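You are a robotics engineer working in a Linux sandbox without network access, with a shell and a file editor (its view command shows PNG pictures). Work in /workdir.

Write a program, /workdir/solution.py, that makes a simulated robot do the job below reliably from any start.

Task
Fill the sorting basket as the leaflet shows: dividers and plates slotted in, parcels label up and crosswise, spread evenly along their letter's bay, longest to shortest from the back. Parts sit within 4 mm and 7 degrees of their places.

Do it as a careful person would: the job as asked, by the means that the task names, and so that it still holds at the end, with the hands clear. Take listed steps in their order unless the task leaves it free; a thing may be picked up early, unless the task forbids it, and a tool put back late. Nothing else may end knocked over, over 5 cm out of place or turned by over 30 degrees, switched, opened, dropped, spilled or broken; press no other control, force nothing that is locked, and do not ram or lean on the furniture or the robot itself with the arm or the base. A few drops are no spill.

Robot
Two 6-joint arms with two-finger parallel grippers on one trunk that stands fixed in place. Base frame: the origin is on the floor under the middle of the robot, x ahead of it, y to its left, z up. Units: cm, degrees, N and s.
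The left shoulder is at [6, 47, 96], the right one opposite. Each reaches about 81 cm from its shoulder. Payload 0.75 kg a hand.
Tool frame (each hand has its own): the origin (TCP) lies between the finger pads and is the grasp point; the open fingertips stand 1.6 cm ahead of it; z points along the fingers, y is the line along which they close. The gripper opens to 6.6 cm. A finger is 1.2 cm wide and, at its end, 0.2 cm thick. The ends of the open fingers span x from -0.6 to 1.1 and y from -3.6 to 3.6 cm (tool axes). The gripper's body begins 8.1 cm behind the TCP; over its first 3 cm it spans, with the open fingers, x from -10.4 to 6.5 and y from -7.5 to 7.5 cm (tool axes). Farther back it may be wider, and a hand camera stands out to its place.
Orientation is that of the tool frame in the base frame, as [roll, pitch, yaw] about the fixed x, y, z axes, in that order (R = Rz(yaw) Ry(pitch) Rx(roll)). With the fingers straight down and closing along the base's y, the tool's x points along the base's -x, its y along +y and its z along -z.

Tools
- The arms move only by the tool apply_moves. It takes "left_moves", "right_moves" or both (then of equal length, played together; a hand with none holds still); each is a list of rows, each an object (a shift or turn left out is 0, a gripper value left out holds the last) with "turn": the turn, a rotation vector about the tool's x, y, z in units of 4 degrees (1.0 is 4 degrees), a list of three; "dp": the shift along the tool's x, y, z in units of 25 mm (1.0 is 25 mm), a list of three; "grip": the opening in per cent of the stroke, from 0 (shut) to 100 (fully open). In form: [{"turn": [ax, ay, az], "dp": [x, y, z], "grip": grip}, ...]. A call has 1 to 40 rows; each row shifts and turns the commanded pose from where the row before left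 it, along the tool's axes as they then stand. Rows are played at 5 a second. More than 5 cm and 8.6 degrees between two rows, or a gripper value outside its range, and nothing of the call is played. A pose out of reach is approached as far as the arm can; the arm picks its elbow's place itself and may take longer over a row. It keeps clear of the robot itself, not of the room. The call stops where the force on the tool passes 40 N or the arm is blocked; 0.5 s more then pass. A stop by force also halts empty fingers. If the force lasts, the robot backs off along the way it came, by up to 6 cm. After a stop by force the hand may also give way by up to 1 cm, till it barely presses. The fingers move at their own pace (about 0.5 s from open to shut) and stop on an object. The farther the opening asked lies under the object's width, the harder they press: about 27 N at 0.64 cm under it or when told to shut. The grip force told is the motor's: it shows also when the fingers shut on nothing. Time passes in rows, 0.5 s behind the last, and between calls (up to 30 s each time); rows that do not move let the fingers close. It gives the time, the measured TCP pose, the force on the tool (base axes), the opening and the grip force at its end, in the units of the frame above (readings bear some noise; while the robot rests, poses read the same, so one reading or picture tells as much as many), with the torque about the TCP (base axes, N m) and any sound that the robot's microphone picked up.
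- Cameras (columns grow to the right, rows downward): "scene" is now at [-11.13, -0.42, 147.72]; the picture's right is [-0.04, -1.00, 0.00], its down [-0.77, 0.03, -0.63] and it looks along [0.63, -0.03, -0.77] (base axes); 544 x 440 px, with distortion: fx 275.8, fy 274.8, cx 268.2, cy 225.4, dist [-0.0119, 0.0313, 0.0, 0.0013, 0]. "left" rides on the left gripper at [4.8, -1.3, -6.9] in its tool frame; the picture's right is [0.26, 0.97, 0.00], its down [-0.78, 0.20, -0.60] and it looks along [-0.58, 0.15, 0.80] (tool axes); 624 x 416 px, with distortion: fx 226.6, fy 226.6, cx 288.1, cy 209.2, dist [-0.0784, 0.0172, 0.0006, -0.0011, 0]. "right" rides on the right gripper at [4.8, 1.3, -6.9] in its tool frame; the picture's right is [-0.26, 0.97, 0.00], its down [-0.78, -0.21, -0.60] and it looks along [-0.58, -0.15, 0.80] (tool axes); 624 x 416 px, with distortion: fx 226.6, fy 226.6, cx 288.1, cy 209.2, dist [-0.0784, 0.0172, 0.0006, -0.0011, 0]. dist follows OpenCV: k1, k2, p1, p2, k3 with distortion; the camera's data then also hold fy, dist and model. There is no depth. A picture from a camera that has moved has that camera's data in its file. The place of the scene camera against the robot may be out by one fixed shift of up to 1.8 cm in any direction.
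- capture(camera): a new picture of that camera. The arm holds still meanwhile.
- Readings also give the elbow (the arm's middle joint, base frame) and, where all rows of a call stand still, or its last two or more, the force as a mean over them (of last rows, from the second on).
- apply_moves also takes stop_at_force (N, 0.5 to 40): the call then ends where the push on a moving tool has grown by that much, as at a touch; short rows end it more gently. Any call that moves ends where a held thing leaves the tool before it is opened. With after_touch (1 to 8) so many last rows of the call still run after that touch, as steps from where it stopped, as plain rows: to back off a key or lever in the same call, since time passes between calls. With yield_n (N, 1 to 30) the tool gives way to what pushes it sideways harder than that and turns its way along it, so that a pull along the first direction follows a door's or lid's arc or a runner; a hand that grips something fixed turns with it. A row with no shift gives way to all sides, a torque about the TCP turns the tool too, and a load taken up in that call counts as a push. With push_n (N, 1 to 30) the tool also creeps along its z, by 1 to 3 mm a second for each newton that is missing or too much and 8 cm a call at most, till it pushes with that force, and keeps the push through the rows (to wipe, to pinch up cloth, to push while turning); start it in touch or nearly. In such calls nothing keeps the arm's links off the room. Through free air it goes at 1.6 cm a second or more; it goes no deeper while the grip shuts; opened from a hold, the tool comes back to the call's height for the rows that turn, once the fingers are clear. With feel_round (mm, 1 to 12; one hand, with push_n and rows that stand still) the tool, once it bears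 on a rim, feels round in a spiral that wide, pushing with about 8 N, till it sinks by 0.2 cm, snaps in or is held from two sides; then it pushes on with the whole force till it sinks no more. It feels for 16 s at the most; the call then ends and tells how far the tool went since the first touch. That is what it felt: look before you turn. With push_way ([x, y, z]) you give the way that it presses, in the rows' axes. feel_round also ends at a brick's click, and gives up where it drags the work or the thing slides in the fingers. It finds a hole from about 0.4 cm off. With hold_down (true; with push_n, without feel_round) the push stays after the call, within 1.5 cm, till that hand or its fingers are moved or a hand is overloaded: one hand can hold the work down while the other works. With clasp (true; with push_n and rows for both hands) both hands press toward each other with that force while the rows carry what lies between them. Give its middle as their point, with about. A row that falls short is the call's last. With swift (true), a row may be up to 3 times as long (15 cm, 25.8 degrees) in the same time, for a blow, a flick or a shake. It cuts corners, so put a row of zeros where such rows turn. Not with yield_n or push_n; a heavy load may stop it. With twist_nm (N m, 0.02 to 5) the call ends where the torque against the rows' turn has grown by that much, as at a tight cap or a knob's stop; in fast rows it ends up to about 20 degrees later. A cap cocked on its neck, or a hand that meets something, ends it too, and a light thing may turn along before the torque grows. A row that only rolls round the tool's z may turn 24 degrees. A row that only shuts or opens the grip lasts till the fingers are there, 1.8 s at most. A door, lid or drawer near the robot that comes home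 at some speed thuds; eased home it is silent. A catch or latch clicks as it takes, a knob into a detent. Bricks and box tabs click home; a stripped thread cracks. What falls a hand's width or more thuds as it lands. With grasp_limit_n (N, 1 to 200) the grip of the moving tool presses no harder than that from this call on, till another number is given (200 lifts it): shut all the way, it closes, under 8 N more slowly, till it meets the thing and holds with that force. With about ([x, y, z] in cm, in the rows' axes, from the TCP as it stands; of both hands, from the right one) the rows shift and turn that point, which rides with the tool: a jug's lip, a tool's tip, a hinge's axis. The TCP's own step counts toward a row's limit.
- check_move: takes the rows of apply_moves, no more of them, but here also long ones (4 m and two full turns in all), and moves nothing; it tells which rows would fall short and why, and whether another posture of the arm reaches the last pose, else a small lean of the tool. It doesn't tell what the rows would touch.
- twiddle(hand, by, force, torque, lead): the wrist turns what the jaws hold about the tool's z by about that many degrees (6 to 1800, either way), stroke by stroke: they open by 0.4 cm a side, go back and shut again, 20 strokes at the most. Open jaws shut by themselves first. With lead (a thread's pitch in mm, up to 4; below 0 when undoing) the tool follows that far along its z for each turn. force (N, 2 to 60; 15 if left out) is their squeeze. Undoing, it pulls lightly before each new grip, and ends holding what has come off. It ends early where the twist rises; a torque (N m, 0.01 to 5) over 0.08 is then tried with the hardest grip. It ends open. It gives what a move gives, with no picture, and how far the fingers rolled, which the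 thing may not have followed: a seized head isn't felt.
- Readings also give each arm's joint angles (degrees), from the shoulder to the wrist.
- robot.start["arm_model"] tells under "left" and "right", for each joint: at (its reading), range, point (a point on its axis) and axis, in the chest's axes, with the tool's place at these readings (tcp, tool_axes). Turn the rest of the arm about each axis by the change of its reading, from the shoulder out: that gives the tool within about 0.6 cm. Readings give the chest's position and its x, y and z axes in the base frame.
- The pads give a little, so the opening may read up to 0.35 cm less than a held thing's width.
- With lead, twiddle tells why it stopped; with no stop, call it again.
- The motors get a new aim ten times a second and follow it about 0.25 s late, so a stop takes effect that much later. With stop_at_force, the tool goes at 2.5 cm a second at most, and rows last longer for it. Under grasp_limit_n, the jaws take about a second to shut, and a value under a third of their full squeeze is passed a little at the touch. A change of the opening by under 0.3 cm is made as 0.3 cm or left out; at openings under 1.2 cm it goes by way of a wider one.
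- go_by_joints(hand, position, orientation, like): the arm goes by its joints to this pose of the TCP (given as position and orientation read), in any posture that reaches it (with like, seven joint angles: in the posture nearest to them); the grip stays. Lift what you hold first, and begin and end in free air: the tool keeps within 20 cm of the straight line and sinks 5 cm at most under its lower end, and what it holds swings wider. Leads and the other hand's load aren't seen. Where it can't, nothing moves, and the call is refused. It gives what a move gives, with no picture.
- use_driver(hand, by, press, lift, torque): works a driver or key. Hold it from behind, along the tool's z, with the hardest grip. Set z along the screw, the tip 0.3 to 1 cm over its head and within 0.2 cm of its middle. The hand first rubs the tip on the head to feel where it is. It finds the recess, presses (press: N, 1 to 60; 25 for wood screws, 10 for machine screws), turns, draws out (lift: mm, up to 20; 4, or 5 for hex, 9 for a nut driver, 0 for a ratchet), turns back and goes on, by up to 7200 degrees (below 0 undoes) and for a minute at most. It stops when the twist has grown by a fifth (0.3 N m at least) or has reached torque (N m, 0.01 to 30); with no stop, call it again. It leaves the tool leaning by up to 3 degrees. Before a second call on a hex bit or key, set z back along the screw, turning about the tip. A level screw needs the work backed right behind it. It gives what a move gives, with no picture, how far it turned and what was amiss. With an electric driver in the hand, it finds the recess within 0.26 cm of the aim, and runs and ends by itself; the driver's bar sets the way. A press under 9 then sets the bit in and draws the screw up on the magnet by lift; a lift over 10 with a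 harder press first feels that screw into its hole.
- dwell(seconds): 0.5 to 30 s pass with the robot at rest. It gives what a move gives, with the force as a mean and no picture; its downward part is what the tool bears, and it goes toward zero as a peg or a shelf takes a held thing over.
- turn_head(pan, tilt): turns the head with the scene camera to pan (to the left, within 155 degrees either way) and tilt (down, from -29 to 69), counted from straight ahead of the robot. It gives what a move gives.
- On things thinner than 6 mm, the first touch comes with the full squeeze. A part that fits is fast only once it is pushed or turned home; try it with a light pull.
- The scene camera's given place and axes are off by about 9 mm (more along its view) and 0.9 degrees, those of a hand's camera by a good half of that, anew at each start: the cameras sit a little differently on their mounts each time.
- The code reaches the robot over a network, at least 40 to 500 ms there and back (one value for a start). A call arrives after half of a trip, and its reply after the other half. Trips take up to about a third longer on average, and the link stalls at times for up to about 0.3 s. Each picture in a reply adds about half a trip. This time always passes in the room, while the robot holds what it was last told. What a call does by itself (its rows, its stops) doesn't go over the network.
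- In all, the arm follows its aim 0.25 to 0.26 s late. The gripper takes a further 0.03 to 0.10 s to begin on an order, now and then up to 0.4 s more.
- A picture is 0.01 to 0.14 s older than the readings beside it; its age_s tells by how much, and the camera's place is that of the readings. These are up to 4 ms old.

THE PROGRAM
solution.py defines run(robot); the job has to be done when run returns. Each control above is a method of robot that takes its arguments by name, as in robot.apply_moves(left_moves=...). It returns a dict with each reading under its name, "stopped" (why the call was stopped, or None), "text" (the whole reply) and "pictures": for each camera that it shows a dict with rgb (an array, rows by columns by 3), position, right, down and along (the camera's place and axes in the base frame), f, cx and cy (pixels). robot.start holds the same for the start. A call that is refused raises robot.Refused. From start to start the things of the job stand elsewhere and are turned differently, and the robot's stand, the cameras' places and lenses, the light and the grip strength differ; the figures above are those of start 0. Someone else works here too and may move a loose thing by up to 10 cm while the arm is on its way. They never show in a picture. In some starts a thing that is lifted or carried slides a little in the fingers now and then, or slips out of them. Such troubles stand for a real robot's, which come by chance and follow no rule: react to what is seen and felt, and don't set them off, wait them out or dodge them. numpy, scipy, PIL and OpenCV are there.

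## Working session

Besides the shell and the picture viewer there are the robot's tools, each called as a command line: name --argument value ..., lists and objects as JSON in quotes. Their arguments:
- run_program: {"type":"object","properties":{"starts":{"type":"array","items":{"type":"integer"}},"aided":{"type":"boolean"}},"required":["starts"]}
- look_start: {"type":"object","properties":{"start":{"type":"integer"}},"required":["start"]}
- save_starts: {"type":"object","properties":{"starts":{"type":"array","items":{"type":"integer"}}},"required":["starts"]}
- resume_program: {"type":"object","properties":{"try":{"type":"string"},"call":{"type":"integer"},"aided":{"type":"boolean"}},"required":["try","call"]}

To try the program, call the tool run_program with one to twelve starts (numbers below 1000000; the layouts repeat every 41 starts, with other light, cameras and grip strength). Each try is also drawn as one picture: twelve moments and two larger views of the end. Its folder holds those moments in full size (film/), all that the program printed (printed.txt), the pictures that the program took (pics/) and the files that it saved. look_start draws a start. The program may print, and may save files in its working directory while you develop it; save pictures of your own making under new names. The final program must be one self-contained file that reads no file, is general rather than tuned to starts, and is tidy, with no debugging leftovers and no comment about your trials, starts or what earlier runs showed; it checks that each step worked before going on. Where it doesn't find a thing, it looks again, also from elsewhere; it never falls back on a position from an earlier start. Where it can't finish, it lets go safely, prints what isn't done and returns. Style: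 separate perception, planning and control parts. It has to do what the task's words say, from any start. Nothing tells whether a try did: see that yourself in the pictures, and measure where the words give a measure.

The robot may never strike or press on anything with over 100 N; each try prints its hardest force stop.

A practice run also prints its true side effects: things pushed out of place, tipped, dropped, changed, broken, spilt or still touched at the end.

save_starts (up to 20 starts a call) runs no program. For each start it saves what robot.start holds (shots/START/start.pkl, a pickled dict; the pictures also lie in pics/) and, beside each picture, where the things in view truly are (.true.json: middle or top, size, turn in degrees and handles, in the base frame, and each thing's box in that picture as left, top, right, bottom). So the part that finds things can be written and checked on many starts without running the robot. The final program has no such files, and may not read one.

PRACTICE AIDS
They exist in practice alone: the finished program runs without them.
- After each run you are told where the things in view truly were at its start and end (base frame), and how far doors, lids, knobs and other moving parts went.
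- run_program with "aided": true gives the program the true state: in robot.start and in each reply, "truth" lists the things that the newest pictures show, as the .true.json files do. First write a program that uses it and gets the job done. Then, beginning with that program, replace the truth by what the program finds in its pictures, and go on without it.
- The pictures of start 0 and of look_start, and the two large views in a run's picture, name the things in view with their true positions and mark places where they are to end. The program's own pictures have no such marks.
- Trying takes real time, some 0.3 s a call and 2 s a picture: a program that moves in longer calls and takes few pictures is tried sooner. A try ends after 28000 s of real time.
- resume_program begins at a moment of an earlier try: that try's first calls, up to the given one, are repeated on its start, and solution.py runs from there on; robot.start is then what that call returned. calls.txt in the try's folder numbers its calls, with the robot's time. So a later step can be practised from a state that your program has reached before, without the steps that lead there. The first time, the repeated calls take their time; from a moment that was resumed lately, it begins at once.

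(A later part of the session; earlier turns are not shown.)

```bash
cd /workdir && cat src/10_geometry.py src/20_robot.py src/30_kit.py src/35_world.py
```

```text
"""Fill the sorting basket as its leaflet shows.

Lengths are in cm and angles in degrees. A pose is a 4 x 4 matrix, and most helpers also take stacks of poses.
The file has five parts: geometry and models, perception, planning, control, and the job itself.
"""
import collections
import contextlib
import copy
import functools
import itertools
from dataclasses import dataclass, field

import cv2
import numpy as np
from scipy import ndimage
from scipy.optimize import least_squares, linear_sum_assignment
from scipy.spatial import cKDTree
from scipy.spatial.transform import Rotation


class Trouble(Exception):
    """A step could not be done as planned."""


# ======================================================================================================================
# Geometry
# ======================================================================================================================

def shift(x=0.0, y=0.0, z=0.0):
    """The pose that only shifts."""
    x, y, z = np.broadcast_arrays(x, y, z)
    out = np.tile(np.eye(4), x.shape + (1, 1))
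    out[..., :3, 3] = np.stack([x, y, z], axis=-1)
    return out


def turn(axis, angle):
    """The pose that only turns, about the axis 'x', 'y' or 'z'."""
    angle = np.radians(angle)
    i, j = {"x": (1, 2), "y": (2, 0), "z": (0, 1)}[axis]
    out = np.tile(np.eye(4), np.shape(angle) + (1, 1))
    out[..., i, i] = out[..., j, j] = np.cos(angle)
    out[..., j, i] = np.sin(angle)
    out[..., i, j] = -np.sin(angle)
    return out


def make_pose(rotation, position):
    out = np.eye(4)
    out[:3, :3], out[:3, 3] = rotation, position
    return out


def flat_pose(x, y, z, yaw):
    return shift(x, y, z) @ turn("z", yaw)


def from_vector(vector):
    """The pose of a shift and a rotation vector."""
    return make_pose(Rotation.from_rotvec(vector[3:], degrees=True).as_matrix(), vector[:3])


def to_vector(pose):
    return np.r_[pose[:3, 3], Rotation.from_matrix(pose[:3, :3]).as_rotvec(degrees=True)]


def inverse(pose):
    out = np.zeros_like(pose)
    out[..., :3, :3] = np.swapaxes(pose[..., :3, :3], -1, -2)
    out[..., :3, 3:] = -out[..., :3, :3] @ pose[..., :3, 3:]
    out[..., 3, 3] = 1
    return out


def apply(pose, points):
    return np.asarray(points) @ np.swapaxes(pose[..., :3, :3], -1, -2) + pose[..., None, :3, 3]


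def yaw_of(pose):
    return np.degrees(np.arctan2(pose[..., 1, 0], pose[..., 0, 0]))


def levelled(pose, z):
    """The level pose at a height that has the place and the heading of a pose."""
    return flat_pose(*pose[:2, 3], z, yaw_of(pose))


def wrap(angle, period=360.0):
    return (angle + period / 2) % period - period / 2


def unit(vector):
    return vector / np.linalg.norm(vector, axis=-1, keepdims=True)


def difference(a, b):
    """How far two poses lie apart, as a length and an angle."""
    vector = to_vector(inverse(a) @ b)
    return np.linalg.norm(vector[:3]), np.linalg.norm(vector[3:])


def alike(a, b, length, angle):
    return all(np.less_equal(difference(a, b), (length, angle)))


def blend(a, b, step=0.5, angle=3.0):
    """Poses along the straight way from a to b, without a."""
    length, swing = difference(a, b)
    count = int(max(length / step, swing / angle)) + 1
    vector = to_vector(inverse(a) @ b)
    return np.array([a @ from_vector(vector * k / count) for k in range(1, count + 1)])


def grid(*axes):
    """All combinations of the values on the axes, as one array for each axis."""
    return [values.ravel() for values in np.meshgrid(*axes, indexing="ij")]


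def box_edges(low, high, spacing):
    """Points on the edges of a box."""
    points = np.column_stack(grid(*[np.linspace(a, b, int(np.ceil((b - a) / spacing)) + 1) for a, b in zip(low, high)]))
    return points[(np.isclose(points, low) | np.isclose(points, high)).sum(axis=1) >= 2]


def box_corners(half):
    return np.column_stack(grid((-1, 1), (-1, 1), (-1, 1))) * half


def box_distance(points, low, high):
    """The distance of points from a box, below zero inside it."""
    beyond = np.maximum(low - points, points - high)
    return np.linalg.norm(np.maximum(beyond, 0), axis=-1) + np.minimum(beyond.max(axis=-1), 0)


# ======================================================================================================================
# Model of the robot
# ======================================================================================================================

HANDS = ("left", "right")
SIDE = {"left": 1, "right": -1}
SHOULDER = {hand: np.array([6.0, 47.0 * SIDE[hand], 96.0]) for hand in HANDS}
ELBOW_OFFSET, UPPER_ARM, FOREARM, WRIST_TO_TCP = 5.96, 30.0, 30.0, 19.98
JOINT_LOW = np.array([-100.0, -95.0, 27.0, -130.0, 12.0, -170.0])
JOINT_HIGH = np.array([100.0, 66.0, 160.0, 130.0, 120.0, 170.0])
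JOINT_LEVER = np.array([1.0, 1.0, 0.6, 0.35, 0.35, 0.15])  # cm that the hand moves for one degree, roughly
LINK_MASSES = ((0.8, 1.6, 21.0), (0.79, 0.0, 10.6), (0.32, 0.0, 25.2), (0.41, 0.0, 4.6), (0.7, -2.0, 9.5))  # kg, x, z
PLATFORM_FRONT, PLATFORM_TOP = 20.0, 84.0

FULL_OPENING, FINGERTIP = 6.6, 1.6
PAD = np.array([0.15, 0.0, 0.9])  # where the fingers press, in the tool frame
# Cross-sections of a finger: z, least x, greatest x, and how far its outside lies beyond half the opening.
FINGER = np.array([(-7.4, -2.6, 2.6, 3.1), (-5.0, -2.6, 2.6, 2.7), (-4.0, -2.3, 2.3, 2.55), (-3.0, -2.1, 2.0, 2.15),
                   (-2.0, -1.8, 1.9, 1.75), (-1.0, -1.3, 1.6, 1.35), (0.0, -0.75, 1.25, 0.85), (1.0, -0.5, 0.85, 0.4),
                   (1.6, -0.35, 0.7, 0.15)])
# The corners of a finger's front end as its camera sees them: x, how far beyond half the opening, z.
FINGER_END = np.array([(0.8, 0.03, 1.6), (0.8, 0.18, 1.6), (-0.23, 0.03, 1.6),
                       (1.48, 0.45, -2.0), (1.48, 2.0, -2.0), (-1.58, 0.45, -2.0)])


def other(hand):
    return HANDS[1 - HANDS.index(hand)]


def read_tool(reply, hand):
    """The tool pose as the robot reads it."""
    rotation = Rotation.from_euler("xyz", reply[hand + "_orientation"], degrees=True)
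    return make_pose(rotation.as_matrix(), reply[hand + "_position"])


def link_frames(hand, joints):
    """The frames of the six links, each with its origin on its joint."""
    q, sign = np.moveaxis(np.asarray(joints, float), -1, 0), -SIDE[hand]
    steps = (shift(*SHOULDER[hand]) @ turn("z", sign * q[0]), turn("y", q[1]),
             shift(ELBOW_OFFSET, 0, UPPER_ARM) @ turn("y", q[2]), shift(z=FOREARM) @ turn("z", sign * q[3]),
             turn("y", q[4]), turn("z", sign * q[5]))
    return list(itertools.accumulate(steps, np.matmul))


def tool_pose(hand, joints):
    return link_frames(hand, joints)[-1] @ shift(z=WRIST_TO_TCP)


def solve_joints(hand, tool, excess=0.001):
    """The joint angles for a tool pose, with the elbow up; not a number where it is out of reach by the excess."""
    wrist = tool[..., :3, 3] - WRIST_TO_TCP * tool[..., :3, 2] - SHOULDER[hand]
    upper, bend = np.hypot(ELBOW_OFFSET, UPPER_ARM), np.arctan2(ELBOW_OFFSET, UPPER_ARM)
    cosine = ((wrist ** 2).sum(axis=-1) - upper ** 2 - FOREARM ** 2) / (2 * upper * FOREARM)
    elbow = np.arccos(np.where(abs(cosine) < 1 + excess, np.clip(cosine, -1, 1), np.nan))
    waist = np.arctan2(wrist[..., 1], wrist[..., 0])
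    shoulder = (np.arctan2(np.hypot(wrist[..., 0], wrist[..., 1]), wrist[..., 2]) - bend
                - np.arctan2(FOREARM * np.sin(elbow), upper + FOREARM * np.cos(elbow)))
    rest = inverse(turn("z", np.degrees(waist)) @ turn("y", np.degrees(shoulder + elbow + bend))) @ tool
    sign = -SIDE[hand]
    return np.degrees(np.stack([sign * waist, shoulder, elbow + bend,
                                sign * np.arctan2(rest[..., 1, 2], rest[..., 0, 2]),
                                np.arccos(np.clip(rest[..., 2, 2], -1, 1)),
                                sign * np.arctan2(rest[..., 2, 1], -rest[..., 2, 0])], axis=-1))


class ArmModel:
    """How an arm truly stands for what it reads, given the errors of its joints, base, gripper and camera mount."""

    DOUBT = np.array([[2.0] * 6, [0.3] * 5 + [0.01], [0.15] * 3 + [0.5] * 3, [0.5, 0.5, 1.0] + [0.5] * 3])

    def __init__(self, hand, told_mount, errors=np.zeros((4, 6))):
        self.hand, self.told_mount, self.errors = hand, told_mount, errors
        self.base = shift(*SHOULDER[hand]) @ from_vector(errors[1]) @ shift(*-SHOULDER[hand])
        self.gripper, self.mount = from_vector(errors[2]), told_mount @ from_vector(errors[3])

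    def tool(self, reading):
        return self.base @ tool_pose(self.hand, reading + self.errors[0]) @ self.gripper

    def joints(self, reading):
        """The joint angles at which a faultless arm has its tool where this one has."""
        return reading + wrap(solve_joints(self.hand, self.tool(reading), np.inf) - reading)

    def reading(self, joints):
        tool = inverse(self.base) @ tool_pose(self.hand, joints) @ inverse(self.gripper)
        return joints + wrap(solve_joints(self.hand, tool, np.inf) - self.errors[0] - joints)


def joint_room(joints):
    """The degrees left to the nearest end of a joint's working range, far below zero for a pose out of reach."""
    return np.nan_to_num(np.minimum(joints - JOINT_LOW, JOINT_HIGH - joints).min(axis=-1), nan=-99.0)


def gravity_moments(hand, joints):
    """The moment of the arm's weight about each joint, in kg cm."""
    frames, sign = link_frames(hand, joints), -SIDE[hand]
    moments = np.zeros(np.shape(joints))
    for link, (mass, x, z) in enumerate(LINK_MASSES, start=1):
        centre = (frames[link] @ [x, 0, z, 1])[..., :3]
        for joint in range(link + 1):
            axis = frames[joint][..., :3, 1] if joint in (1, 2, 4) else sign * frames[joint][..., :3, 2]
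            moments[..., joint] += mass * (np.cross(centre - frames[joint][..., :3, 3], [0, 0, -1]) * axis).sum(-1)
    return moments


def body_boxes(hand):
    """Boxes round the gripper's rail, camera, camera stalk, motor, rear housing and wrist, in the tool frame."""
    near, far = sorted((-0.3 * SIDE[hand], -2.7 * SIDE[hand]))
    return np.array([[(-2.1, -7.7, -9.8), (2.1, 7.7, -7.4)], [(4.2, near, -9.3), (6.4, far, -7.2)],
                     [(1.0, near, -11.0), (5.5, far, -8.6)], [(-6.0, -2.3, -13.7), (1.5, 2.3, -9.0)],
                     [(-11.5, -2.3, -13.7), (-6.0, 2.3, -9.7)], [(-2.8, -2.8, -23.0), (2.8, 2.8, -13.7)]])


def finger_section(z):
    return [np.interp(z, FINGER[:, 0], FINGER[:, k]) for k in (1, 2, 3)]


def finger_points(opening):
    """Points on the edges of both fingers, for one opening or for many."""
    z = np.r_[np.arange(-7.4, 0, 0.8), np.arange(0, FINGERTIP + 0.1, 0.4)]
    low, high, outside = finger_section(z)
    edges = ((low, 0 * z), (high, 0 * z), (low, outside), (high, outside), ((low + high) / 2, outside))
    points = np.vstack([np.column_stack([x, y, z]) for x, y in edges])
    points = points + np.multiply.outer(opening, [[0, 0.5, 0]])
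    return np.concatenate([points, points * [1, -1, 1]], axis=-2)


BODY_POINTS = {hand: np.vstack([box_edges(low, high, 0.8 if high[2] > -13 else 2.0) for low, high in body_boxes(hand)])
               for hand in HANDS}


def gripper_points(hand, opening):
    fingers = finger_points(opening)
    body = np.broadcast_to(BODY_POINTS[hand], fingers.shape[:-2] + BODY_POINTS[hand].shape)
    return np.concatenate([fingers, body], axis=-2)


def gripper_distance(hand, points, narrowest, widest):
    """The distance of points in the tool frame from a gripper whose fingers move between two openings."""
    x, y, z = np.moveaxis(points, -1, 0)
    low, high, outside = finger_section(z)
    beyond = np.stack([np.maximum(low - x, x - high), np.maximum(narrowest / 2 - abs(y), abs(y) - widest / 2 - outside),
                       np.maximum(FINGER[0, 0] - z, z - FINGERTIP)])
    distance = 0.93 * np.linalg.norm(np.maximum(beyond, 0), axis=0)
    for box in body_boxes(hand):
        distance = np.minimum(distance, box_distance(points, *box))
    return distance


# ======================================================================================================================
# Model of the kit
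#
# The basket frame lies on the middle of the basket's floor, with x to its back and y to its left. The frame of a part
# lies in its middle: x along its length, y across it, z up, so that a parcel's letter stands upright toward +y.
# ======================================================================================================================

TABLE_TOP, BOARD_TOP, BASKET_FLOOR = 75.0, 75.8, 76.2
BOARD_HALF, LIP_HALF, BASKET_ON_BOARD = np.array([19.0, 44.0]), np.array([0.5, 44.0, 1.5]), 1.2
LEAFLET_FOOT, LEAFLET_SIDE, LEAFLET_SLOPE, LEAFLET_TOP = 23.0, 8.0, 1.8, 103.0  # from the middle of the board
TABLE_FRONT, TABLE_SIDE = -20.5, 58.0  # from the middle of the board
FLOOR_HALF, RIM_HALF, RIM_TOP = np.array([12.3, 16.3]), np.array([15.7, 19.6]), 10.7
RIM_PINCH, RIM_WIDTH = (-14.9, 9.7), 1.4  # x and z at which the front rim is held, and its width
SLOT_Y, RIB_TOP = 5.57, 5.75
POCKET_X, POCKET_TOP, POCKET_FLOOR = 15.1, 12.4, 10.85
BAY_Y = {"A": 11.17, "B": 0.0, "C": -11.17}
HOLE_STEP = np.array([0.78, 0.39])
# The strokes of the letters, for a height of 1.
LETTERS = {"A": [[(-0.38, -0.48), (0, 0.5), (0.4, -0.5)], [(-0.25, -0.18), (0.28, -0.2)]],
           "B": [[(0.13, 0.03), (0.26, 0.21), (0.18, 0.44), (-0.37, 0.48), (-0.37, -0.47), (0.06, -0.51), (0.3, -0.33),
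                  (0.32, -0.15), (0.13, 0.03), (-0.37, 0.04)]],
           "C": [[(0.3, 0.38), (0.07, 0.5), (-0.21, 0.4), (-0.38, 0.1), (-0.28, -0.32), (-0.06, -0.5), (0.17, -0.49),
                  (0.3, -0.39)]]}


@dataclass(eq=False)
class Part:
    name: str
    kind: str
    size: np.ndarray
    place: np.ndarray  # in the basket frame
    letter: str = ""
    letter_height: float = 0.0
    label_skew: float = 0.0


def divider(name, y):
    return Part(name, "divider", np.array([27.2, 0.4, 7.8]), flat_pose(0, y, 3.9, 0))


def plate(letter):
    place = flat_pose(POCKET_X, BAY_Y[letter], POCKET_FLOOR + 2.75, -90)
    return Part(f"plate {letter}", "plate", np.array([4.0, 0.4, 5.5]), place, letter)


def parcel(name, letter, x, size, *label):
    place = flat_pose(x, BAY_Y[letter], size[2] / 2, -90)
    return Part(f"{name} parcel", "parcel", np.array(size), place, letter, *label)


# What the leaflet shows, in the order of its steps.
DIVIDERS = [divider("left divider", SLOT_Y), divider("right divider", -SLOT_Y)]
PLATES = [plate("A"), plate("C"), plate("B")]
PARCELS = [parcel("thick", "A", 8.68, (8.9, 4.9, 4.0), 2.01, -2.0),
           parcel("flat", "A", 1.68, (7.7, 4.1, 1.9), 1.97, 0.0),
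           parcel("tiny", "A", -9.48, (4.7, 2.9, 1.8), 1.52, 1.7),
           parcel("roll", "A", -4.3, (6.5, 3.0, 2.4), 1.57, 0.0),
           parcel("long", "B", 7.9, (9.1, 4.5, 3.0), 2.2, 0.0),
           parcel("short", "B", -0.03, (6.9, 3.9, 2.6), 2.2, 1.0),
           parcel("slim", "B", -7.9, (5.5, 2.9, 2.0), 1.66, 0.0),
           parcel("wide", "C", 7.98, (8.5, 5.3, 2.6), 2.07, -1.1),
           parcel("square", "C", -0.12, (6.1, 4.9, 3.2), 2.11, 0.0),
           parcel("stubby", "C", -8.03, (4.9, 3.3, 2.8), 1.84, 1.1)]
PARTS = DIVIDERS + PLATES + PARCELS


FLIPS = np.array([np.eye(4), turn("z", 180), turn("x", 180), turn("y", 180)])  # a box looks the same after these


def turned_like(pose, model):
    """Of the two ways round in which a divider or a plate looks the same, the one that is nearer to a model."""
    return pose if pose[:3, 0] @ model[:3, 0] > 0 else pose @ FLIPS[1]


def is_upright(part, pose):
    """Whether this is a divider or a plate that stands on its edge."""
    return part.kind != "parcel" and abs(pose[2, 2]) > 0.7


def is_hole(index):
    """Whether the basket's floor has a hole at these (row, half column) numbers; its middle has a blank patch."""
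    row, column = np.moveaxis(index, -1, 0)
    blank = (row >= -2) & (row <= 3) & (column >= -12) & (column <= 14)
    return (abs(row) <= 14) & (abs(column) <= 38) & ((row + column) % 2 == 0) & ~blank


def basket_height(x, y):
    """The height of the basket over its floor at places in its frame, and not a number beside it."""
    corner = 1.5
    beyond = np.hypot(np.maximum(abs(x) - FLOOR_HALF[0] + corner, 0), np.maximum(abs(y) - FLOOR_HALF[1] + corner, 0))
    height = np.interp(beyond - corner, [0, 1.7, 2.0, 3.45], [0, 8.9, RIM_TOP, RIM_TOP], right=np.nan)
    height = np.where((abs(x) < 5.4) & (height > 10), 11.3, height)
    height = np.where((abs(x) > 11.6) & (abs(abs(y) - SLOT_Y) < 0.5), np.maximum(height, RIB_TOP), height)
    pocket = (abs(x - POCKET_X) < 0.6) & (abs(wrap(y, BAY_Y["A"])) < 2.35) & (abs(y) < 15)
    return np.where(pocket, POCKET_TOP, height)


def rounded_outline(half, radius, z):
    """Points round a level rectangle with round corners."""
    angle = np.radians(np.linspace(0, 90, 4))
    quarter = np.column_stack([half[0] - radius + radius * np.cos(angle), half[1] - radius + radius * np.sin(angle)])
    flat = np.vstack([quarter * signs for signs in ((1, 1), (-1, 1), (-1, -1), (1, -1))])
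    return np.column_stack([flat, np.full(len(flat), z)])


BASKET_SHAPE = np.vstack([rounded_outline(RIM_HALF, 4.0, RIM_TOP - 0.2), rounded_outline(FLOOR_HALF + 0.2, 1.5, -0.4)])
# Points on the outer edge of the rim, beside the corners, handles and pockets, each with its outward direction.
RIM_EDGE = np.array([(-15.55, y, 10.45, -1, 0, 0) for y in np.arange(-15, 15.1, 1.25)]
                    + [(15.55, side * y, 10.45, 1, 0, 0) for side in (1, -1) for y in (3.5, 4.5, 5.5, 6.5, 7.5, 15)]
                    + [(end * x, side * 19.33, 10.45, 0, side, 0) for side in (1, -1) for end in (1, -1)
                       for x in (6.5, 7.5, 8.5, 9.5, 10.5, 11.5)])


def shape_of(part):
    """Points whose hull is the part."""
    half = part.size / 2
    if part.kind == "parcel":
        return np.vstack([rounded_outline(half - inset, 0.45 - inset, sign * (half[2] - drop))
                          for inset, drop in ((0.0, 0.45), (0.13, 0.13), (0.4, 0.0)) for sign in (-1, 1)])
    corners = box_corners(half)
    if part.kind == "divider":
        corners[corners[:, 2] < 0, 0] *= 0.89
    return corners


def label_half(parcel):
    return np.array([min(4.1, parcel.size[0] - 1.85), parcel.size[1] - 0.65]) / 2


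def stand_of(part, pose):
    """The wooden stand that holds a divider or a plate at first, as a pose and half its size."""
    half = np.array([11.0, 1.1, 1.0]) if part.kind == "divider" else np.array([2.5, 1.0, 0.7])
    return levelled(pose, BOARD_TOP + half[2]), half


class World:
    """What is known of the room: where the basket stands and where each part lies."""

    def __init__(self, basket):
        self.home = self.basket = basket
        self.poses = {}  # of the parts that are at rest
        self.last_seen = {}  # the points at which parts went missing
        self.stands = []  # each as a pose and half its size

    @property
    def board(self):
        return self.home @ shift(-BASKET_ON_BOARD, 0, BOARD_TOP - BASKET_FLOOR)

    def target(self, part):
        return self.basket @ part.place

    def in_basket(self, pose):
        return (abs((inverse(self.basket) @ pose)[:2, 3]) < RIM_HALF).all()

    def move_basket(self, basket):
        """The basket has moved with all that is in it."""
        for part, pose in self.poses.items():
            if self.in_basket(pose):
                self.poses[part] = basket @ inverse(self.basket) @ pose
        self.basket = basket

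    def forget(self, part):
        self.last_seen[part] = self.poses.pop(part)[:3, 3]

    def settle(self, part, pose):
        """Enters a measured pose. A slot holds a divider or a plate more exactly than pictures can tell."""
        slots = [self.target(each) for each in PARTS if each.kind == part.kind != "parcel"]
        self.poses[part] = next((slot for slot in slots if alike(turned_like(pose, slot), slot, 0.45, 5.0)), pose)

    def add_stands(self):
        self.stands = [stand_of(part, pose) for part, pose in self.poses.items() if is_upright(part, pose)]

    def sort_dividers(self):
        """The dividers are alike, so the one that lies farther to the left is taken for the left one."""
        poses = [self.poses.pop(part) for part in DIVIDERS if part in self.poses]
        self.poses.update(zip(DIVIDERS, sorted(poses, key=lambda pose: -pose[1, 3])))

    def with_basket(self, basket):
        """The world as it would be with the basket at another place."""
        world = copy.copy(self)
        world.poses = dict(self.poses)
        world.move_basket(basket)
        return world

    @staticmethod
    def _local(frame, places):
        return np.moveaxis((places[..., :2] - frame[:2, 3]) @ frame[:2, :2], -1, 0)

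    def ground(self, places):
        """The height of the table, the board or the basket's floor at these places."""
        height = np.full(places.shape[:-1], TABLE_TOP)
        for frame, half in ((self.board, BOARD_HALF), (self.basket, FLOOR_HALF)):
            x, y = self._local(frame, places)
            height = np.where((abs(x) < half[0]) & (abs(y) < half[1]), frame[2, 3], height)
        return height

    def on_table(self, places):
        x, y = self._local(self.board, places)
        return (x > TABLE_FRONT) & (abs(y) < TABLE_SIDE) & ((x < LEAFLET_FOOT) | (y < LEAFLET_SIDE))

    def fixtures(self, places):
        """The height of the basket's walls, the leaflet and the robot's own stand, and 0 elsewhere."""
        wall = np.nan_to_num(basket_height(*self._local(self.basket, places)))
        x, y = self._local(self.board, places)
        leaflet = np.minimum(TABLE_TOP + (x - LEAFLET_FOOT) * LEAFLET_SLOPE, LEAFLET_TOP)
        shoulder = np.hypot(places[..., 0] - SHOULDER["left"][0], abs(places[..., 1]) - SHOULDER["left"][1])
        return np.max([(wall > 0) * (BASKET_FLOOR + wall), (x > LEAFLET_FOOT) * (y > LEAFLET_SIDE) * leaflet,
                       (places[..., 0] < PLATFORM_FRONT) * PLATFORM_TOP, (shoulder < 11) * 104.0], axis=0)

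    def is_free(self, point, without=()):
        return all(box_distance(apply(inverse(pose), [point]), -part.size / 2, part.size / 2) > 0.5
                   for part, pose in self.poses.items() if part not in without)

    def is_vacant(self, slot):
        return all(difference(slot, taken)[0] > 2 for taken in self.poses.values())

    def in_place(self, part, length, angle):
        return part in self.poses and alike(self.poses[part], self.target(part), length, angle)

    def boxes(self, without=None):
        """The board's lip and the parts at rest, each as a pose and half its size."""
        lip = (self.board @ shift(BOARD_HALF[0], 0, LIP_HALF[2]), LIP_HALF)
        return [lip] + [(pose, part.size / 2) for part, pose in self.poses.items() if part is not without]


class Relief:
    """The room as a map of heights."""

    CELL, CORNER, CELLS = 0.25, np.array([5.0, -72.0]), np.array([400, 576])

    def __init__(self, world, without=None, more_boxes=(), sink_ground=0.0):
        places = self.CORNER + self.CELL * (np.moveaxis(np.indices(self.CELLS), 0, -1) + 0.5)
        self.heights = np.maximum(world.ground(places) - sink_ground, world.fixtures(places)).astype(np.float32)
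        for pose, half in [*world.boxes(without), *more_boxes]:
            corners = apply(pose, box_corners(half))
            cells = (corners[:, 1::-1] - self.CORNER[::-1]) / self.CELL - 0.5
            top = cv2.fillConvexPoly(np.zeros_like(self.heights), cv2.convexHull(np.round(8 * cells).astype(np.int32)),
                                     float(corners[:, 2].max()), shift=3)
            self.heights = np.maximum(self.heights, top)

    def at(self, points):
        cells = np.clip(((points[..., :2] - self.CORNER) / self.CELL).astype(int), 0, self.CELLS - 1)
        return self.heights[cells[..., 0], cells[..., 1]]
```

```bash
cd /workdir && cat src/40_views.py src/42_basket.py
```

```text
# ======================================================================================================================
# Perception: pictures and outlines
# ======================================================================================================================

class View:
    """A picture together with the pose of the camera that took it."""

    def __init__(self, picture, hand=None, opening=0.0):
        self.rgb = np.asarray(picture["rgb"])
        self.focal = np.array([picture["f"], picture.get("fy", picture["f"])])
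        self.middle = np.array([picture["cx"], picture["cy"]])
        self.lens = np.asarray(picture.get("dist", np.zeros(5)), float)
        axes = Rotation.from_matrix(np.column_stack([picture["right"], picture["down"], picture["along"]]))
        self.told_pose = self.pose = make_pose(axes.as_matrix(), picture["position"])
        self.hand, self.opening = hand, opening
        self.tool = self.joints = None
        self.board_tint = None  # how the board looks to this camera
        self.free = np.ones(self.rgb.shape[:2], np.uint8)

    @property
    def matrix(self):
        return np.array([[self.focal[0], 0, self.middle[0]], [0, self.focal[1], self.middle[1]], [0, 0, 1]])

    def flatten(self, points):
        """Where points of the room fall in an ideal camera of focal length 1."""
        local = apply(inverse(self.pose), points)
        return local[..., :2] / np.maximum(local[..., 2:], 1e-3)

    def project(self, points):
        x, y = np.moveaxis(np.clip(self.flatten(points), -5, 5), -1, 0)
        k1, k2, p1, p2, k3 = self.lens
        r2 = np.minimum(x * x + y * y, 4.0)
        gain = 1 + r2 * (k1 + r2 * (k2 + r2 * k3))
        bent = np.stack([x * gain + 2 * p1 * x * y + p2 * (r2 + 2 * x * x),
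                         y * gain + 2 * p2 * x * y + p1 * (r2 + 2 * y * y)], axis=-1)
        return bent * self.focal + self.middle

    def on_level(self, pixels, z):
        """Where the rays through these pixels meet a level plane."""
        flat = cv2.undistortPointsIter(np.asarray(pixels, float).reshape(-1, 1, 2), self.matrix, self.lens, None, None,
                                       (cv2.TERM_CRITERIA_COUNT, 20, 0))[:, 0]
        rays = np.column_stack([flat, np.ones(len(flat))]) @ self.pose[:3, :3].T
        return self.pose[:3, 3] + rays * ((z - self.pose[2, 3]) / np.minimum(rays[:, 2], -1e-3))[:, None]

    def cover(self, points, margin=0):
        """The pixels that the hull of these points covers."""
        mask = np.zeros(self.free.shape, np.uint8)
        ahead = points[apply(inverse(self.pose), points)[:, 2] > 0.3]
        if len(ahead) > 2:
            hull = cv2.convexHull(np.round(self.project(ahead) * 8).astype(np.int32))
            cv2.fillConvexPoly(mask, hull, 1, shift=3)
            if margin:
                cv2.polylines(mask, [hull], True, 1, thickness=2 * margin, shift=3)
        return mask

    def mask_fingers(self):
        self.free = self.unmasked().past_fingers(self.tool, self.opening, margin=5).free

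    def without(self, pixels):
        view = copy.copy(self)
        view.free = self.free * (pixels == 0)
        return view

    def past_fingers(self, tool, opening, margin):
        """This view without the pixels that the fingers of a tool cover."""
        fingers = np.split(apply(tool, finger_points(opening)), 2)
        return self.without(sum(self.cover(finger, margin) for finger in fingers))

    def unmasked(self):
        view = copy.copy(self)
        view.free = np.ones_like(self.free)
        return view

    def down_to(self, level, relief):
        """This view without the pixels whose rays meet something known before they come down to a level."""
        height, width = self.free.shape
        ends = self.on_level(np.column_stack(grid(np.arange(1, height, 3), np.arange(1, width, 3))[::-1]), level)
        shares = np.arange(0.05, 13, 0.35)[:, None, None] / max(self.pose[2, 3] - level, 1.0)
        rays = ends + shares.clip(0, 1) * (self.pose[:3, 3] - ends)
        hidden = (relief.at(rays) >= rays[..., 2]).any(axis=0).reshape((height + 1) // 3, -1).astype(np.uint8)
        return self.without(cv2.resize(hidden, (width, height), interpolation=cv2.INTER_NEAREST))


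def sample(image, pixels):
    """The values of a one-channel image at these pixels, and 0 outside it."""
    flat = pixels.reshape(-1, 2)
    values = ndimage.map_coordinates(image, (flat[:, 1], flat[:, 0]), order=1, output=np.float32)
    return values.reshape(pixels.shape[:-1])


@functools.lru_cache(maxsize=60)
def smoothed(view, sigma):
    return cv2.GaussianBlur(view.rgb.astype(np.float32), (0, 0), sigma)


def redness(view, sigma=0.8):
    """About 1 on the basket and 0 on everything else."""
    red, green, blue = cv2.split(smoothed(view, sigma))
    return np.clip(((red - green) / (red + green + 8) - 0.12) / 0.16, 0, 1) * (blue < red)


def outline_samples(view, points, count):
    """Points of the room that lie evenly round the outline of a hull, with the outward directions in the picture."""
    flat = view.flatten(points)
    order = cv2.convexHull((flat * 1000).astype(np.float32), returnPoints=False)[:, 0]
    order = np.r_[order, order[0]]
    along = np.r_[0, np.cumsum(np.linalg.norm(np.diff(flat[order], axis=0), axis=1) + 1e-9)]
    stations = (np.arange(count) + 0.5) / count * along[-1]
    here, ahead = (np.column_stack([np.interp(stations + lead, along, axis) for axis in points[order].T])
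                   for lead in (0, along[-1] * 1e-4))
    tangent = unit(view.project(ahead) - view.project(here) + 1e-12)
    return here, np.column_stack([tangent[:, 1], -tangent[:, 0]])


def find_edges(view, evidence, points, reach, count):
    """Looks across a hull's outline for the step in the evidence. Gives points, normals, edge pixels and contrasts."""
    here, normals = outline_samples(view, points, count)
    pixels = view.project(here)
    scale = view.focal[0] / np.linalg.norm(here - view.pose[:3, 3], axis=1)
    offsets = np.maximum(reach * scale, 3.0)[:, None] * np.linspace(-1, 1, 25)
    lines = pixels[:, None] + offsets[..., None] * normals[:, None]
    seen = sample(view.free, lines) > 0.99
    values = np.where(seen, sample(evidence, lines) - 0.5, 0)
    step = np.argmax(np.cumsum(values, axis=1) - 0.002 * abs(np.arange(25) - 12), axis=1).clip(0, 23)
    rows, inside = np.arange(count), np.arange(25) <= step[:, None]
    before, after = values[rows, step], values[rows, step + 1]
    share = np.clip(before / np.maximum(before - after, 1e-6), 0, 1)
    found = offsets[rows, step] + share * (offsets[:, 1] - offsets[:, 0])
    contrast = np.minimum((values * inside).sum(1) / (step + 1), -(values * ~inside).sum(1) / (24 - step)) * 2
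    visible = seen[:, 8:17].all(axis=1)
    contrast = np.where(seen[rows, step] & seen[rows, step + 1] & (step > 0) & (step < 23), contrast.clip(0, 1), 0)
    return here[visible], normals[visible], (pixels + found[:, None] * normals)[visible], contrast[visible]


@dataclass
class Fit:
    pose: np.ndarray
    score: float  # 1 for a perfect match
    seen: float  # the share that is visible


def refine(misfit, pose, doubt, frame, stages):
    """Moves a pose until its misfit is least, stage by stage. Gives the pose and the last gaps and weights.

    The doubt tells how far it may plausibly shift along and turn about the axes of the frame. For a stack of poses the
    misfit gives the gaps of each, in units beyond which a gap is an outlier, and the weights of the gaps.
    """
    centre = make_pose(frame[:3, :3], pose[:3, 3])
    doubt, change = np.asarray(doubt, float), np.zeros(6)
    nudge = np.diag(np.minimum(1.0, np.repeat([0.02, 0.3], 3) / doubt))

    def moved(vector):
        return centre @ from_vector(vector * doubt) @ inverse(centre) @ pose

    for stage in stages:
        gaps, weights = misfit(np.array([moved(change + vector) for vector in (np.zeros(6), *nudge)]), stage)
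        slope, step = (gaps[0] - gaps[1:]).T / np.diag(nudge), np.zeros(6)
        for _ in range(4):
            robust = weights / (1 + (gaps[0] - slope @ step) ** 2)
            step = np.linalg.solve((slope.T * robust) @ slope + np.eye(6), (slope.T * robust) @ gaps[0] - change)
        change = change + step
    return moved(change), gaps[0] - slope @ step, weights


def fit_outline(views, evidences, shape, pose, doubt, reaches=(1.0, 0.6, 0.4, 0.3, 0.3), frame=np.eye(4), count=60,
                lowest=0.0):
    """Moves a convex shape until its outline, from the lowest level up, lies on the evidence's edges in all views."""
    def misfit(poses, reach):
        gaps, weights = [], []
        for view, evidence in zip(views, evidences):
            found = find_edges(view, evidence, apply(poses[0], shape), reach, count)
            here, normals, edges, contrast = (each[found[0][:, 2] > lowest] for each in found)
            size = np.linalg.norm(here - view.pose[:3, 3], axis=1) / view.focal[0]
            gap = ((edges - view.project(apply(poses @ inverse(poses[0]), here))) * normals).sum(axis=-1) * size
            gaps.append(gap / (0.4 * reach))
            weights.append(contrast * (0.2 * reach) ** 2 / (0.12 ** 2 + size ** 2))
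        return np.hstack(gaps), np.concatenate(weights)

    pose, gaps, weights = refine(misfit, pose, doubt, frame, reaches)
    whole = sum((outline_samples(view, apply(pose, shape), count)[0][:, 2] > lowest).sum() for view in views)
    on_edge = (weights > 0) * np.exp(-(gaps * 0.4 * reaches[-1] / 0.2) ** 2)
    return Fit(pose, on_edge.mean() if len(gaps) else 0.0, len(gaps) / max(whole, 1))


# ======================================================================================================================
# Perception: the basket, and the calibration that its floor of holes gives
# ======================================================================================================================

def spot_basket(view):
    """The rough pose of the basket in a picture of the whole table, or None."""
    mask = cv2.morphologyEx((redness(view) > 0.5).astype(np.uint8), cv2.MORPH_CLOSE, np.ones((3, 3), np.uint8))
    labels, count = ndimage.label(cv2.morphologyEx(mask, cv2.MORPH_OPEN, np.ones((5, 5), np.uint8)))
    if not count:
        return None
    pixels = np.argwhere(labels == 1 + np.argmax(np.bincount(labels.ravel())[1:]))[:, ::-1]
    x, y, _ = view.on_level(pixels, BASKET_FLOOR + 5).mean(axis=0)
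    evidence = cv2.GaussianBlur(cv2.morphologyEx(mask, cv2.MORPH_CLOSE, np.ones((7, 7))).astype(np.float32), (0, 0), 1)
    fits = [fit_outline([view], [evidence], BASKET_SHAPE, flat_pose(x, y, BASKET_FLOOR, yaw), (5, 5, 1, 1, 1, 20),
                        reaches=(6, 5, 4, 3, 2, 2)) for yaw in (0, -25, 25)]
    best = max(fits, key=lambda fit: fit.score)
    return levelled(best.pose, BASKET_FLOOR) if best.score > 0.12 else None


def find_holes(view):
    """The pixels of small dark spots on red, and how spot-like each pixel is."""
    red = view.rgb[..., 0].astype(np.float32)
    wide = cv2.GaussianBlur(red, (0, 0), 2.5)
    spot = (wide - cv2.GaussianBlur(red, (0, 0), 0.9)) / (wide + 5)
    peaks = (spot == ndimage.maximum_filter(spot, 3)) & (spot > 0.025) & (redness(view, 3.0) > 0.4)
    y, x = np.array(np.nonzero(peaks[2:-2, 2:-2])) + 2
    dx, dy = (spot[y, x + 1] - spot[y, x - 1]) / 2, (spot[y + 1, x] - spot[y - 1, x]) / 2
    xx, yy = spot[y, x + 1] + spot[y, x - 1] - 2 * spot[y, x], spot[y + 1, x] + spot[y - 1, x] - 2 * spot[y, x]
    xy = (spot[y + 1, x + 1] + spot[y - 1, x - 1] - spot[y + 1, x - 1] - spot[y - 1, x + 1]) / 4
    det = np.maximum(xx * yy - xy ** 2, 1e-12)
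    is_round = det > 0.12 * (xx + yy) ** 2
    return np.column_stack([x - (yy * dx - xy * dy) / det, y - (xx * dy - xy * dx) / det])[is_round], spot


def grow_lattice(places):
    """Numbers the points that form the floor's lattice, from its densest spot outward. Gives numbers and points."""
    tree = cKDTree(places)
    spacing, neighbours = tree.query(places, 7)
    regular = np.nonzero((spacing[:, 1] > 0.62) & (spacing[:, 6] < 1.15))[0]
    if len(regular) < 8:
        return None
    seed = regular[np.argmax(cKDTree(places[regular]).query_ball_point(places[regular], 2.5, return_length=True))]
    near = regular[np.linalg.norm(places[regular] - places[seed], axis=1) < 2.5]
    links = (places[neighbours[near, 1:]] - places[near, None]) @ [1, 1j]
    yaw = np.degrees(np.angle(-np.exp(6j * np.angle(links)).sum())) / 6
    numbers = np.column_stack(grid(np.arange(-29, 30), np.arange(-77, 78)))
    numbers = numbers[numbers.sum(axis=1) % 2 == 0]
    ideal = numbers * HOLE_STEP
    expected = places[seed] + ideal @ turn("z", yaw)[:2, :2].T
    for radius, slack in ((1.7, 0.3), (3, 0.2), (4.5, 0.12), (7, 0.12), (10, 0.12), (14, 0.12), (20, 0.12), (40, 0.12),
                          (40, 0.1)):
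        gap, nearest = tree.query(expected)
        matched = (gap < slack) & (np.linalg.norm(ideal, axis=1) < radius)
        if matched.sum() < 8:
            return None
        if radius < 4:
            rows = np.column_stack([ideal, np.ones(len(ideal))])
            expected = rows @ np.linalg.lstsq(rows[matched], places[nearest[matched]], rcond=None)[0]
        else:
            warp = cv2.findHomography(ideal[matched], places[nearest[matched]], 0)[0]
            if warp is None:
                return None
            expected = cv2.perspectiveTransform(ideal[None], warp)[0]
    return numbers, expected, matched, nearest, places[seed]


@dataclass
class FloorSighting:
    view: View
    camera: np.ndarray  # the camera's pose in the basket frame
    middle: np.ndarray  # of the holes that were seen
    holes: int
    certain: bool  # whether the numbering of the holes is beyond doubt

    @property
    def patch(self):
        """The pose of the floor at the middle of the holes."""
        return self.view.pose @ inverse(self.camera) @ shift(*self.middle)

    @property
    def basket(self):
        return levelled(self.patch, BASKET_FLOOR) @ shift(*-self.middle)

    @property
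    def level(self):
        """Whether the floor seems to lie flat on the board, as it does unless other holes were taken for its own."""
        return (abs(to_vector(inverse(levelled(self.patch, BASKET_FLOOR)) @ self.patch)[2:5]) < (0.6, 4.0, 4.0)).all()


def rim_votes(view, camera, offsets):
    """How many points on the edge of the rim show where they should, for each offset of a camera over the basket."""
    here = copy.copy(view)
    here.pose, edge = camera, RIM_EDGE[:, :3] - offsets[:, None]
    across = unit(np.cross(edge - camera[:3, 3], np.cross(RIM_EDGE[:, 3:], [0, 0, -1])))
    inside, outside = here.project(edge - 0.28 * across), here.project(edge + 0.28 * across)
    in_sight = (across[..., 2] > -0.2) & (sample(view.free, inside) * sample(view.free, outside) > 0.99)
    red = redness(view)
    return (in_sight * (sample(red, inside) - sample(red, outside))).sum(axis=1)


def sight_floor(view, basket, doubt, trust=0.0):
    """Finds the camera's pose over the basket from the holes in its floor, or None.

    The holes are numbered by the floor's blank patch, its borders and the rim, within the doubt about the basket's
    pose. The numbering that agrees with this pose gets the trust as a lead.
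    """
    pixels, spot = find_holes(view)
    if len(pixels) < 40:
        return None
    places = apply(inverse(basket), view.on_level(pixels, BASKET_FLOOR))[:, :2]
    near = (abs(places) < FLOOR_HALF + doubt).all(axis=1)
    pixels, places = pixels[near], places[near]
    lattice = grow_lattice(places) if len(places) > 40 else None
    if lattice is None:
        return None
    numbers, expected, matched, nearest, seed = lattice
    # A lattice place beside a hole that shows plain red lies in the blank patch or beyond the last row.
    beside = ~matched & (cKDTree(expected[matched]).query(expected)[0] < 1.0)
    at = view.project(apply(basket, np.column_stack([expected, np.zeros(len(expected))])))
    plain = beside & (sample(redness(view, 2.0), at) > 0.9) & (abs(sample(spot, at)) < 0.012)
    steps = np.ceil(doubt / HOLE_STEP).astype(int) + 2
    shifts = np.column_stack(grid(*[np.arange(-n, n + 1) for n in steps])) + np.round(seed / HOLE_STEP).astype(int)
    shifts = shifts[shifts.sum(axis=1) % 2 == 0]
    scores = is_hole(numbers[matched] + shifts[:, None]).sum(axis=1) - is_hole(numbers[plain] + shifts[:, None]).sum(1)
    first = shifts[np.argmax(scores)]
    used = matched & is_hole(numbers + first)
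    holes = np.column_stack([(numbers[used] + first) * HOLE_STEP, np.zeros(used.sum())])
    if len(holes) < 40:
        return None
    guess = inverse(view.pose) @ basket
    _, spin, place = cv2.solvePnP(holes, pixels[nearest[used]], view.matrix, view.lens,
                                  cv2.Rodrigues(guess[:3, :3])[0], guess[:3, 3:].copy(), useExtrinsicGuess=True)
    camera, middle = inverse(make_pose(cv2.Rodrigues(spin)[0], place[:, 0])), holes.mean(axis=0)
    offsets = np.column_stack([(shifts - first) * HOLE_STEP, np.zeros(len(shifts))])
    seen = guess[:3, :3].T @ (apply(inverse(camera), [middle])[0] - guess[:3, 3])
    moved = np.hypot(*(seen - middle - offsets)[:, :2].T)
    agrees = (moved < 0.39) & (abs(yaw_of(camera @ guess)) < 1.5)
    scores = scores + rim_votes(view, camera, offsets) + trust * agrees - 2 * moved / doubt
    second, best = np.argsort(scores)[-2:]
    certain = scores[best] > scores[second] + 7 or trust * agrees[best] > 0
    return FloorSighting(view, shift(*offsets[best]) @ camera, middle + offsets[best], len(holes), certain)


def sight_basket(view, basket, doubt=11.0, trust=10.0):
    """The basket's pose as a view shows it, or None."""
    sighting = sight_floor(view, basket, doubt, trust)
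    return sighting.basket if sighting and sighting.certain and sighting.level else None


def sight_fingers(views):
    """Points on the ends of the fingers in the tool frame, with normals and pixels of the edges that are seen there."""
    view, found = views[-1].unmasked(), []
    reddest = np.max([smoothed(each, 0.6) @ [1, -1, 0] for each in views], axis=0).astype(np.float32)
    finger, floor = np.percentile(reddest[views[-1].free == 0], 40), np.median(reddest[views[-1].free > 0])
    never_red = np.clip((floor - reddest) / (floor - finger), 0, 1)
    for side in (1, -1):
        corners = apply(view.tool, (FINGER_END + [0, view.opening / 2, 0]) * [1, side, 1])
        here, normals, edges, contrast = find_edges(view, never_red, corners, 0.5, 60)
        here = apply(inverse(view.tool), here)
        found.append(np.hstack([here, normals, edges])[(contrast > 0.4) & (here[:, 2] > -1.0)])
    return view, *np.split(np.vstack(found), [3, 5], axis=1)


class Calibration:
    """The models of both arms, fitted to sightings of the basket's floor and of their own fingers."""

    def __init__(self, start):
        self.models = {hand: ArmModel(hand, inverse(read_tool(start, hand)) @ View(start["pictures"][hand]).pose)
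                       for hand in HANDS}
        self.sightings, self.baskets, self.fingers = [], [], {}

    def _reading(self, view):
        return solve_joints(view.hand, view.told_pose @ inverse(self.models[view.hand].told_mount), np.inf)

    def correct(self, view):
        """Gives a hand camera's view its true pose."""
        model, reading = self.models[view.hand], self._reading(view)
        view.joints, view.tool = model.joints(reading), model.tool(reading)
        view.pose = view.tool @ model.mount
        view.mask_fingers()
        return view

    def new_basket_place(self, guess):
        """The sightings that follow show the basket at another place."""
        self.baskets.append(np.r_[guess[:2, 3], yaw_of(guess)])

    def add(self, sighting):
        """Refits with one more sighting. Gives the basket's pose, or None if the sighting does not fit the rest."""
        self.sightings.append((sighting, len(self.baskets) - 1))
        basket = self._fit()
        if basket is None:
            self.sightings.pop()
        return basket

    def add_fingers(self, hand):
        """Refits with the fingers as the pictures of the floor show them. Gives the basket's pose, or None."""
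        self.fingers[hand] = sight_fingers([self.correct(s.view) for s, _ in self.sightings if s.view.hand == hand])
        basket = self._fit()
        if basket is None:
            del self.fingers[hand]
        return basket

    def _finger_misfit(self, model):
        view, points, normals, edges = self.fingers[model.hand]
        gaps = ((edges - view.project(apply(view.pose @ inverse(model.mount), points))) * normals).sum(axis=1) / 1.5
        return gaps / np.sqrt(1 + abs(gaps))

    def _floor_misfit(self, hand):
        """A function that tells how badly a model of this arm and the basket's poses explain its sightings."""
        mine = [(s, place) for s, place in self.sightings if s.view.hand == hand]
        if not mine:
            return lambda model, baskets: []
        sightings, places = zip(*mine)
        readings = np.array([self._reading(s.view) for s in sightings])
        middles = shift(*np.array([s.middle for s in sightings]).T)
        seen = inverse(np.array([s.camera for s in sightings])) @ middles
        tilt_doubt = np.array([[0.1 + 30 / s.holes] for s in sightings])

        def misfit(model, baskets):
            off = inverse(baskets[list(places)] @ middles) @ model.tool(readings) @ model.mount @ seen
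            return np.hstack([off[:, :3, 3] / 0.06, np.degrees(off[:, [2, 0, 1], [1, 2, 0]]) / tilt_doubt]).ravel()

        return misfit

    def _fit(self):
        start = np.concatenate([(self.models[hand].errors / ArmModel.DOUBT).ravel() for hand in HANDS] + self.baskets)
        floor_misfit = {hand: self._floor_misfit(hand) for hand in HANDS}

        def unpack(values):
            errors, places = values[:48].reshape(2, 4, 6) * ArmModel.DOUBT, values[48:].reshape(-1, 3)
            return ({hand: ArmModel(hand, self.models[hand].told_mount, mine) for hand, mine in zip(HANDS, errors)},
                    flat_pose(places[:, 0], places[:, 1], BASKET_FLOOR, places[:, 2]))

        def misfit(values):
            models, baskets = unpack(values)
            return np.concatenate([values[:48], (values[48:] - start[48:]) / 20]
                                  + [floor_misfit[hand](models[hand], baskets) for hand in HANDS]
                                  + [self._finger_misfit(models[hand]) for hand in self.fingers])

        result = least_squares(misfit, start, method="lm", ftol=1e-4)
        if abs(result.fun).max() > 5:
            return None
        self.models, baskets = unpack(result.x)
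        self.baskets = list(result.x[48:].reshape(-1, 3))
        return baskets[-1]
```

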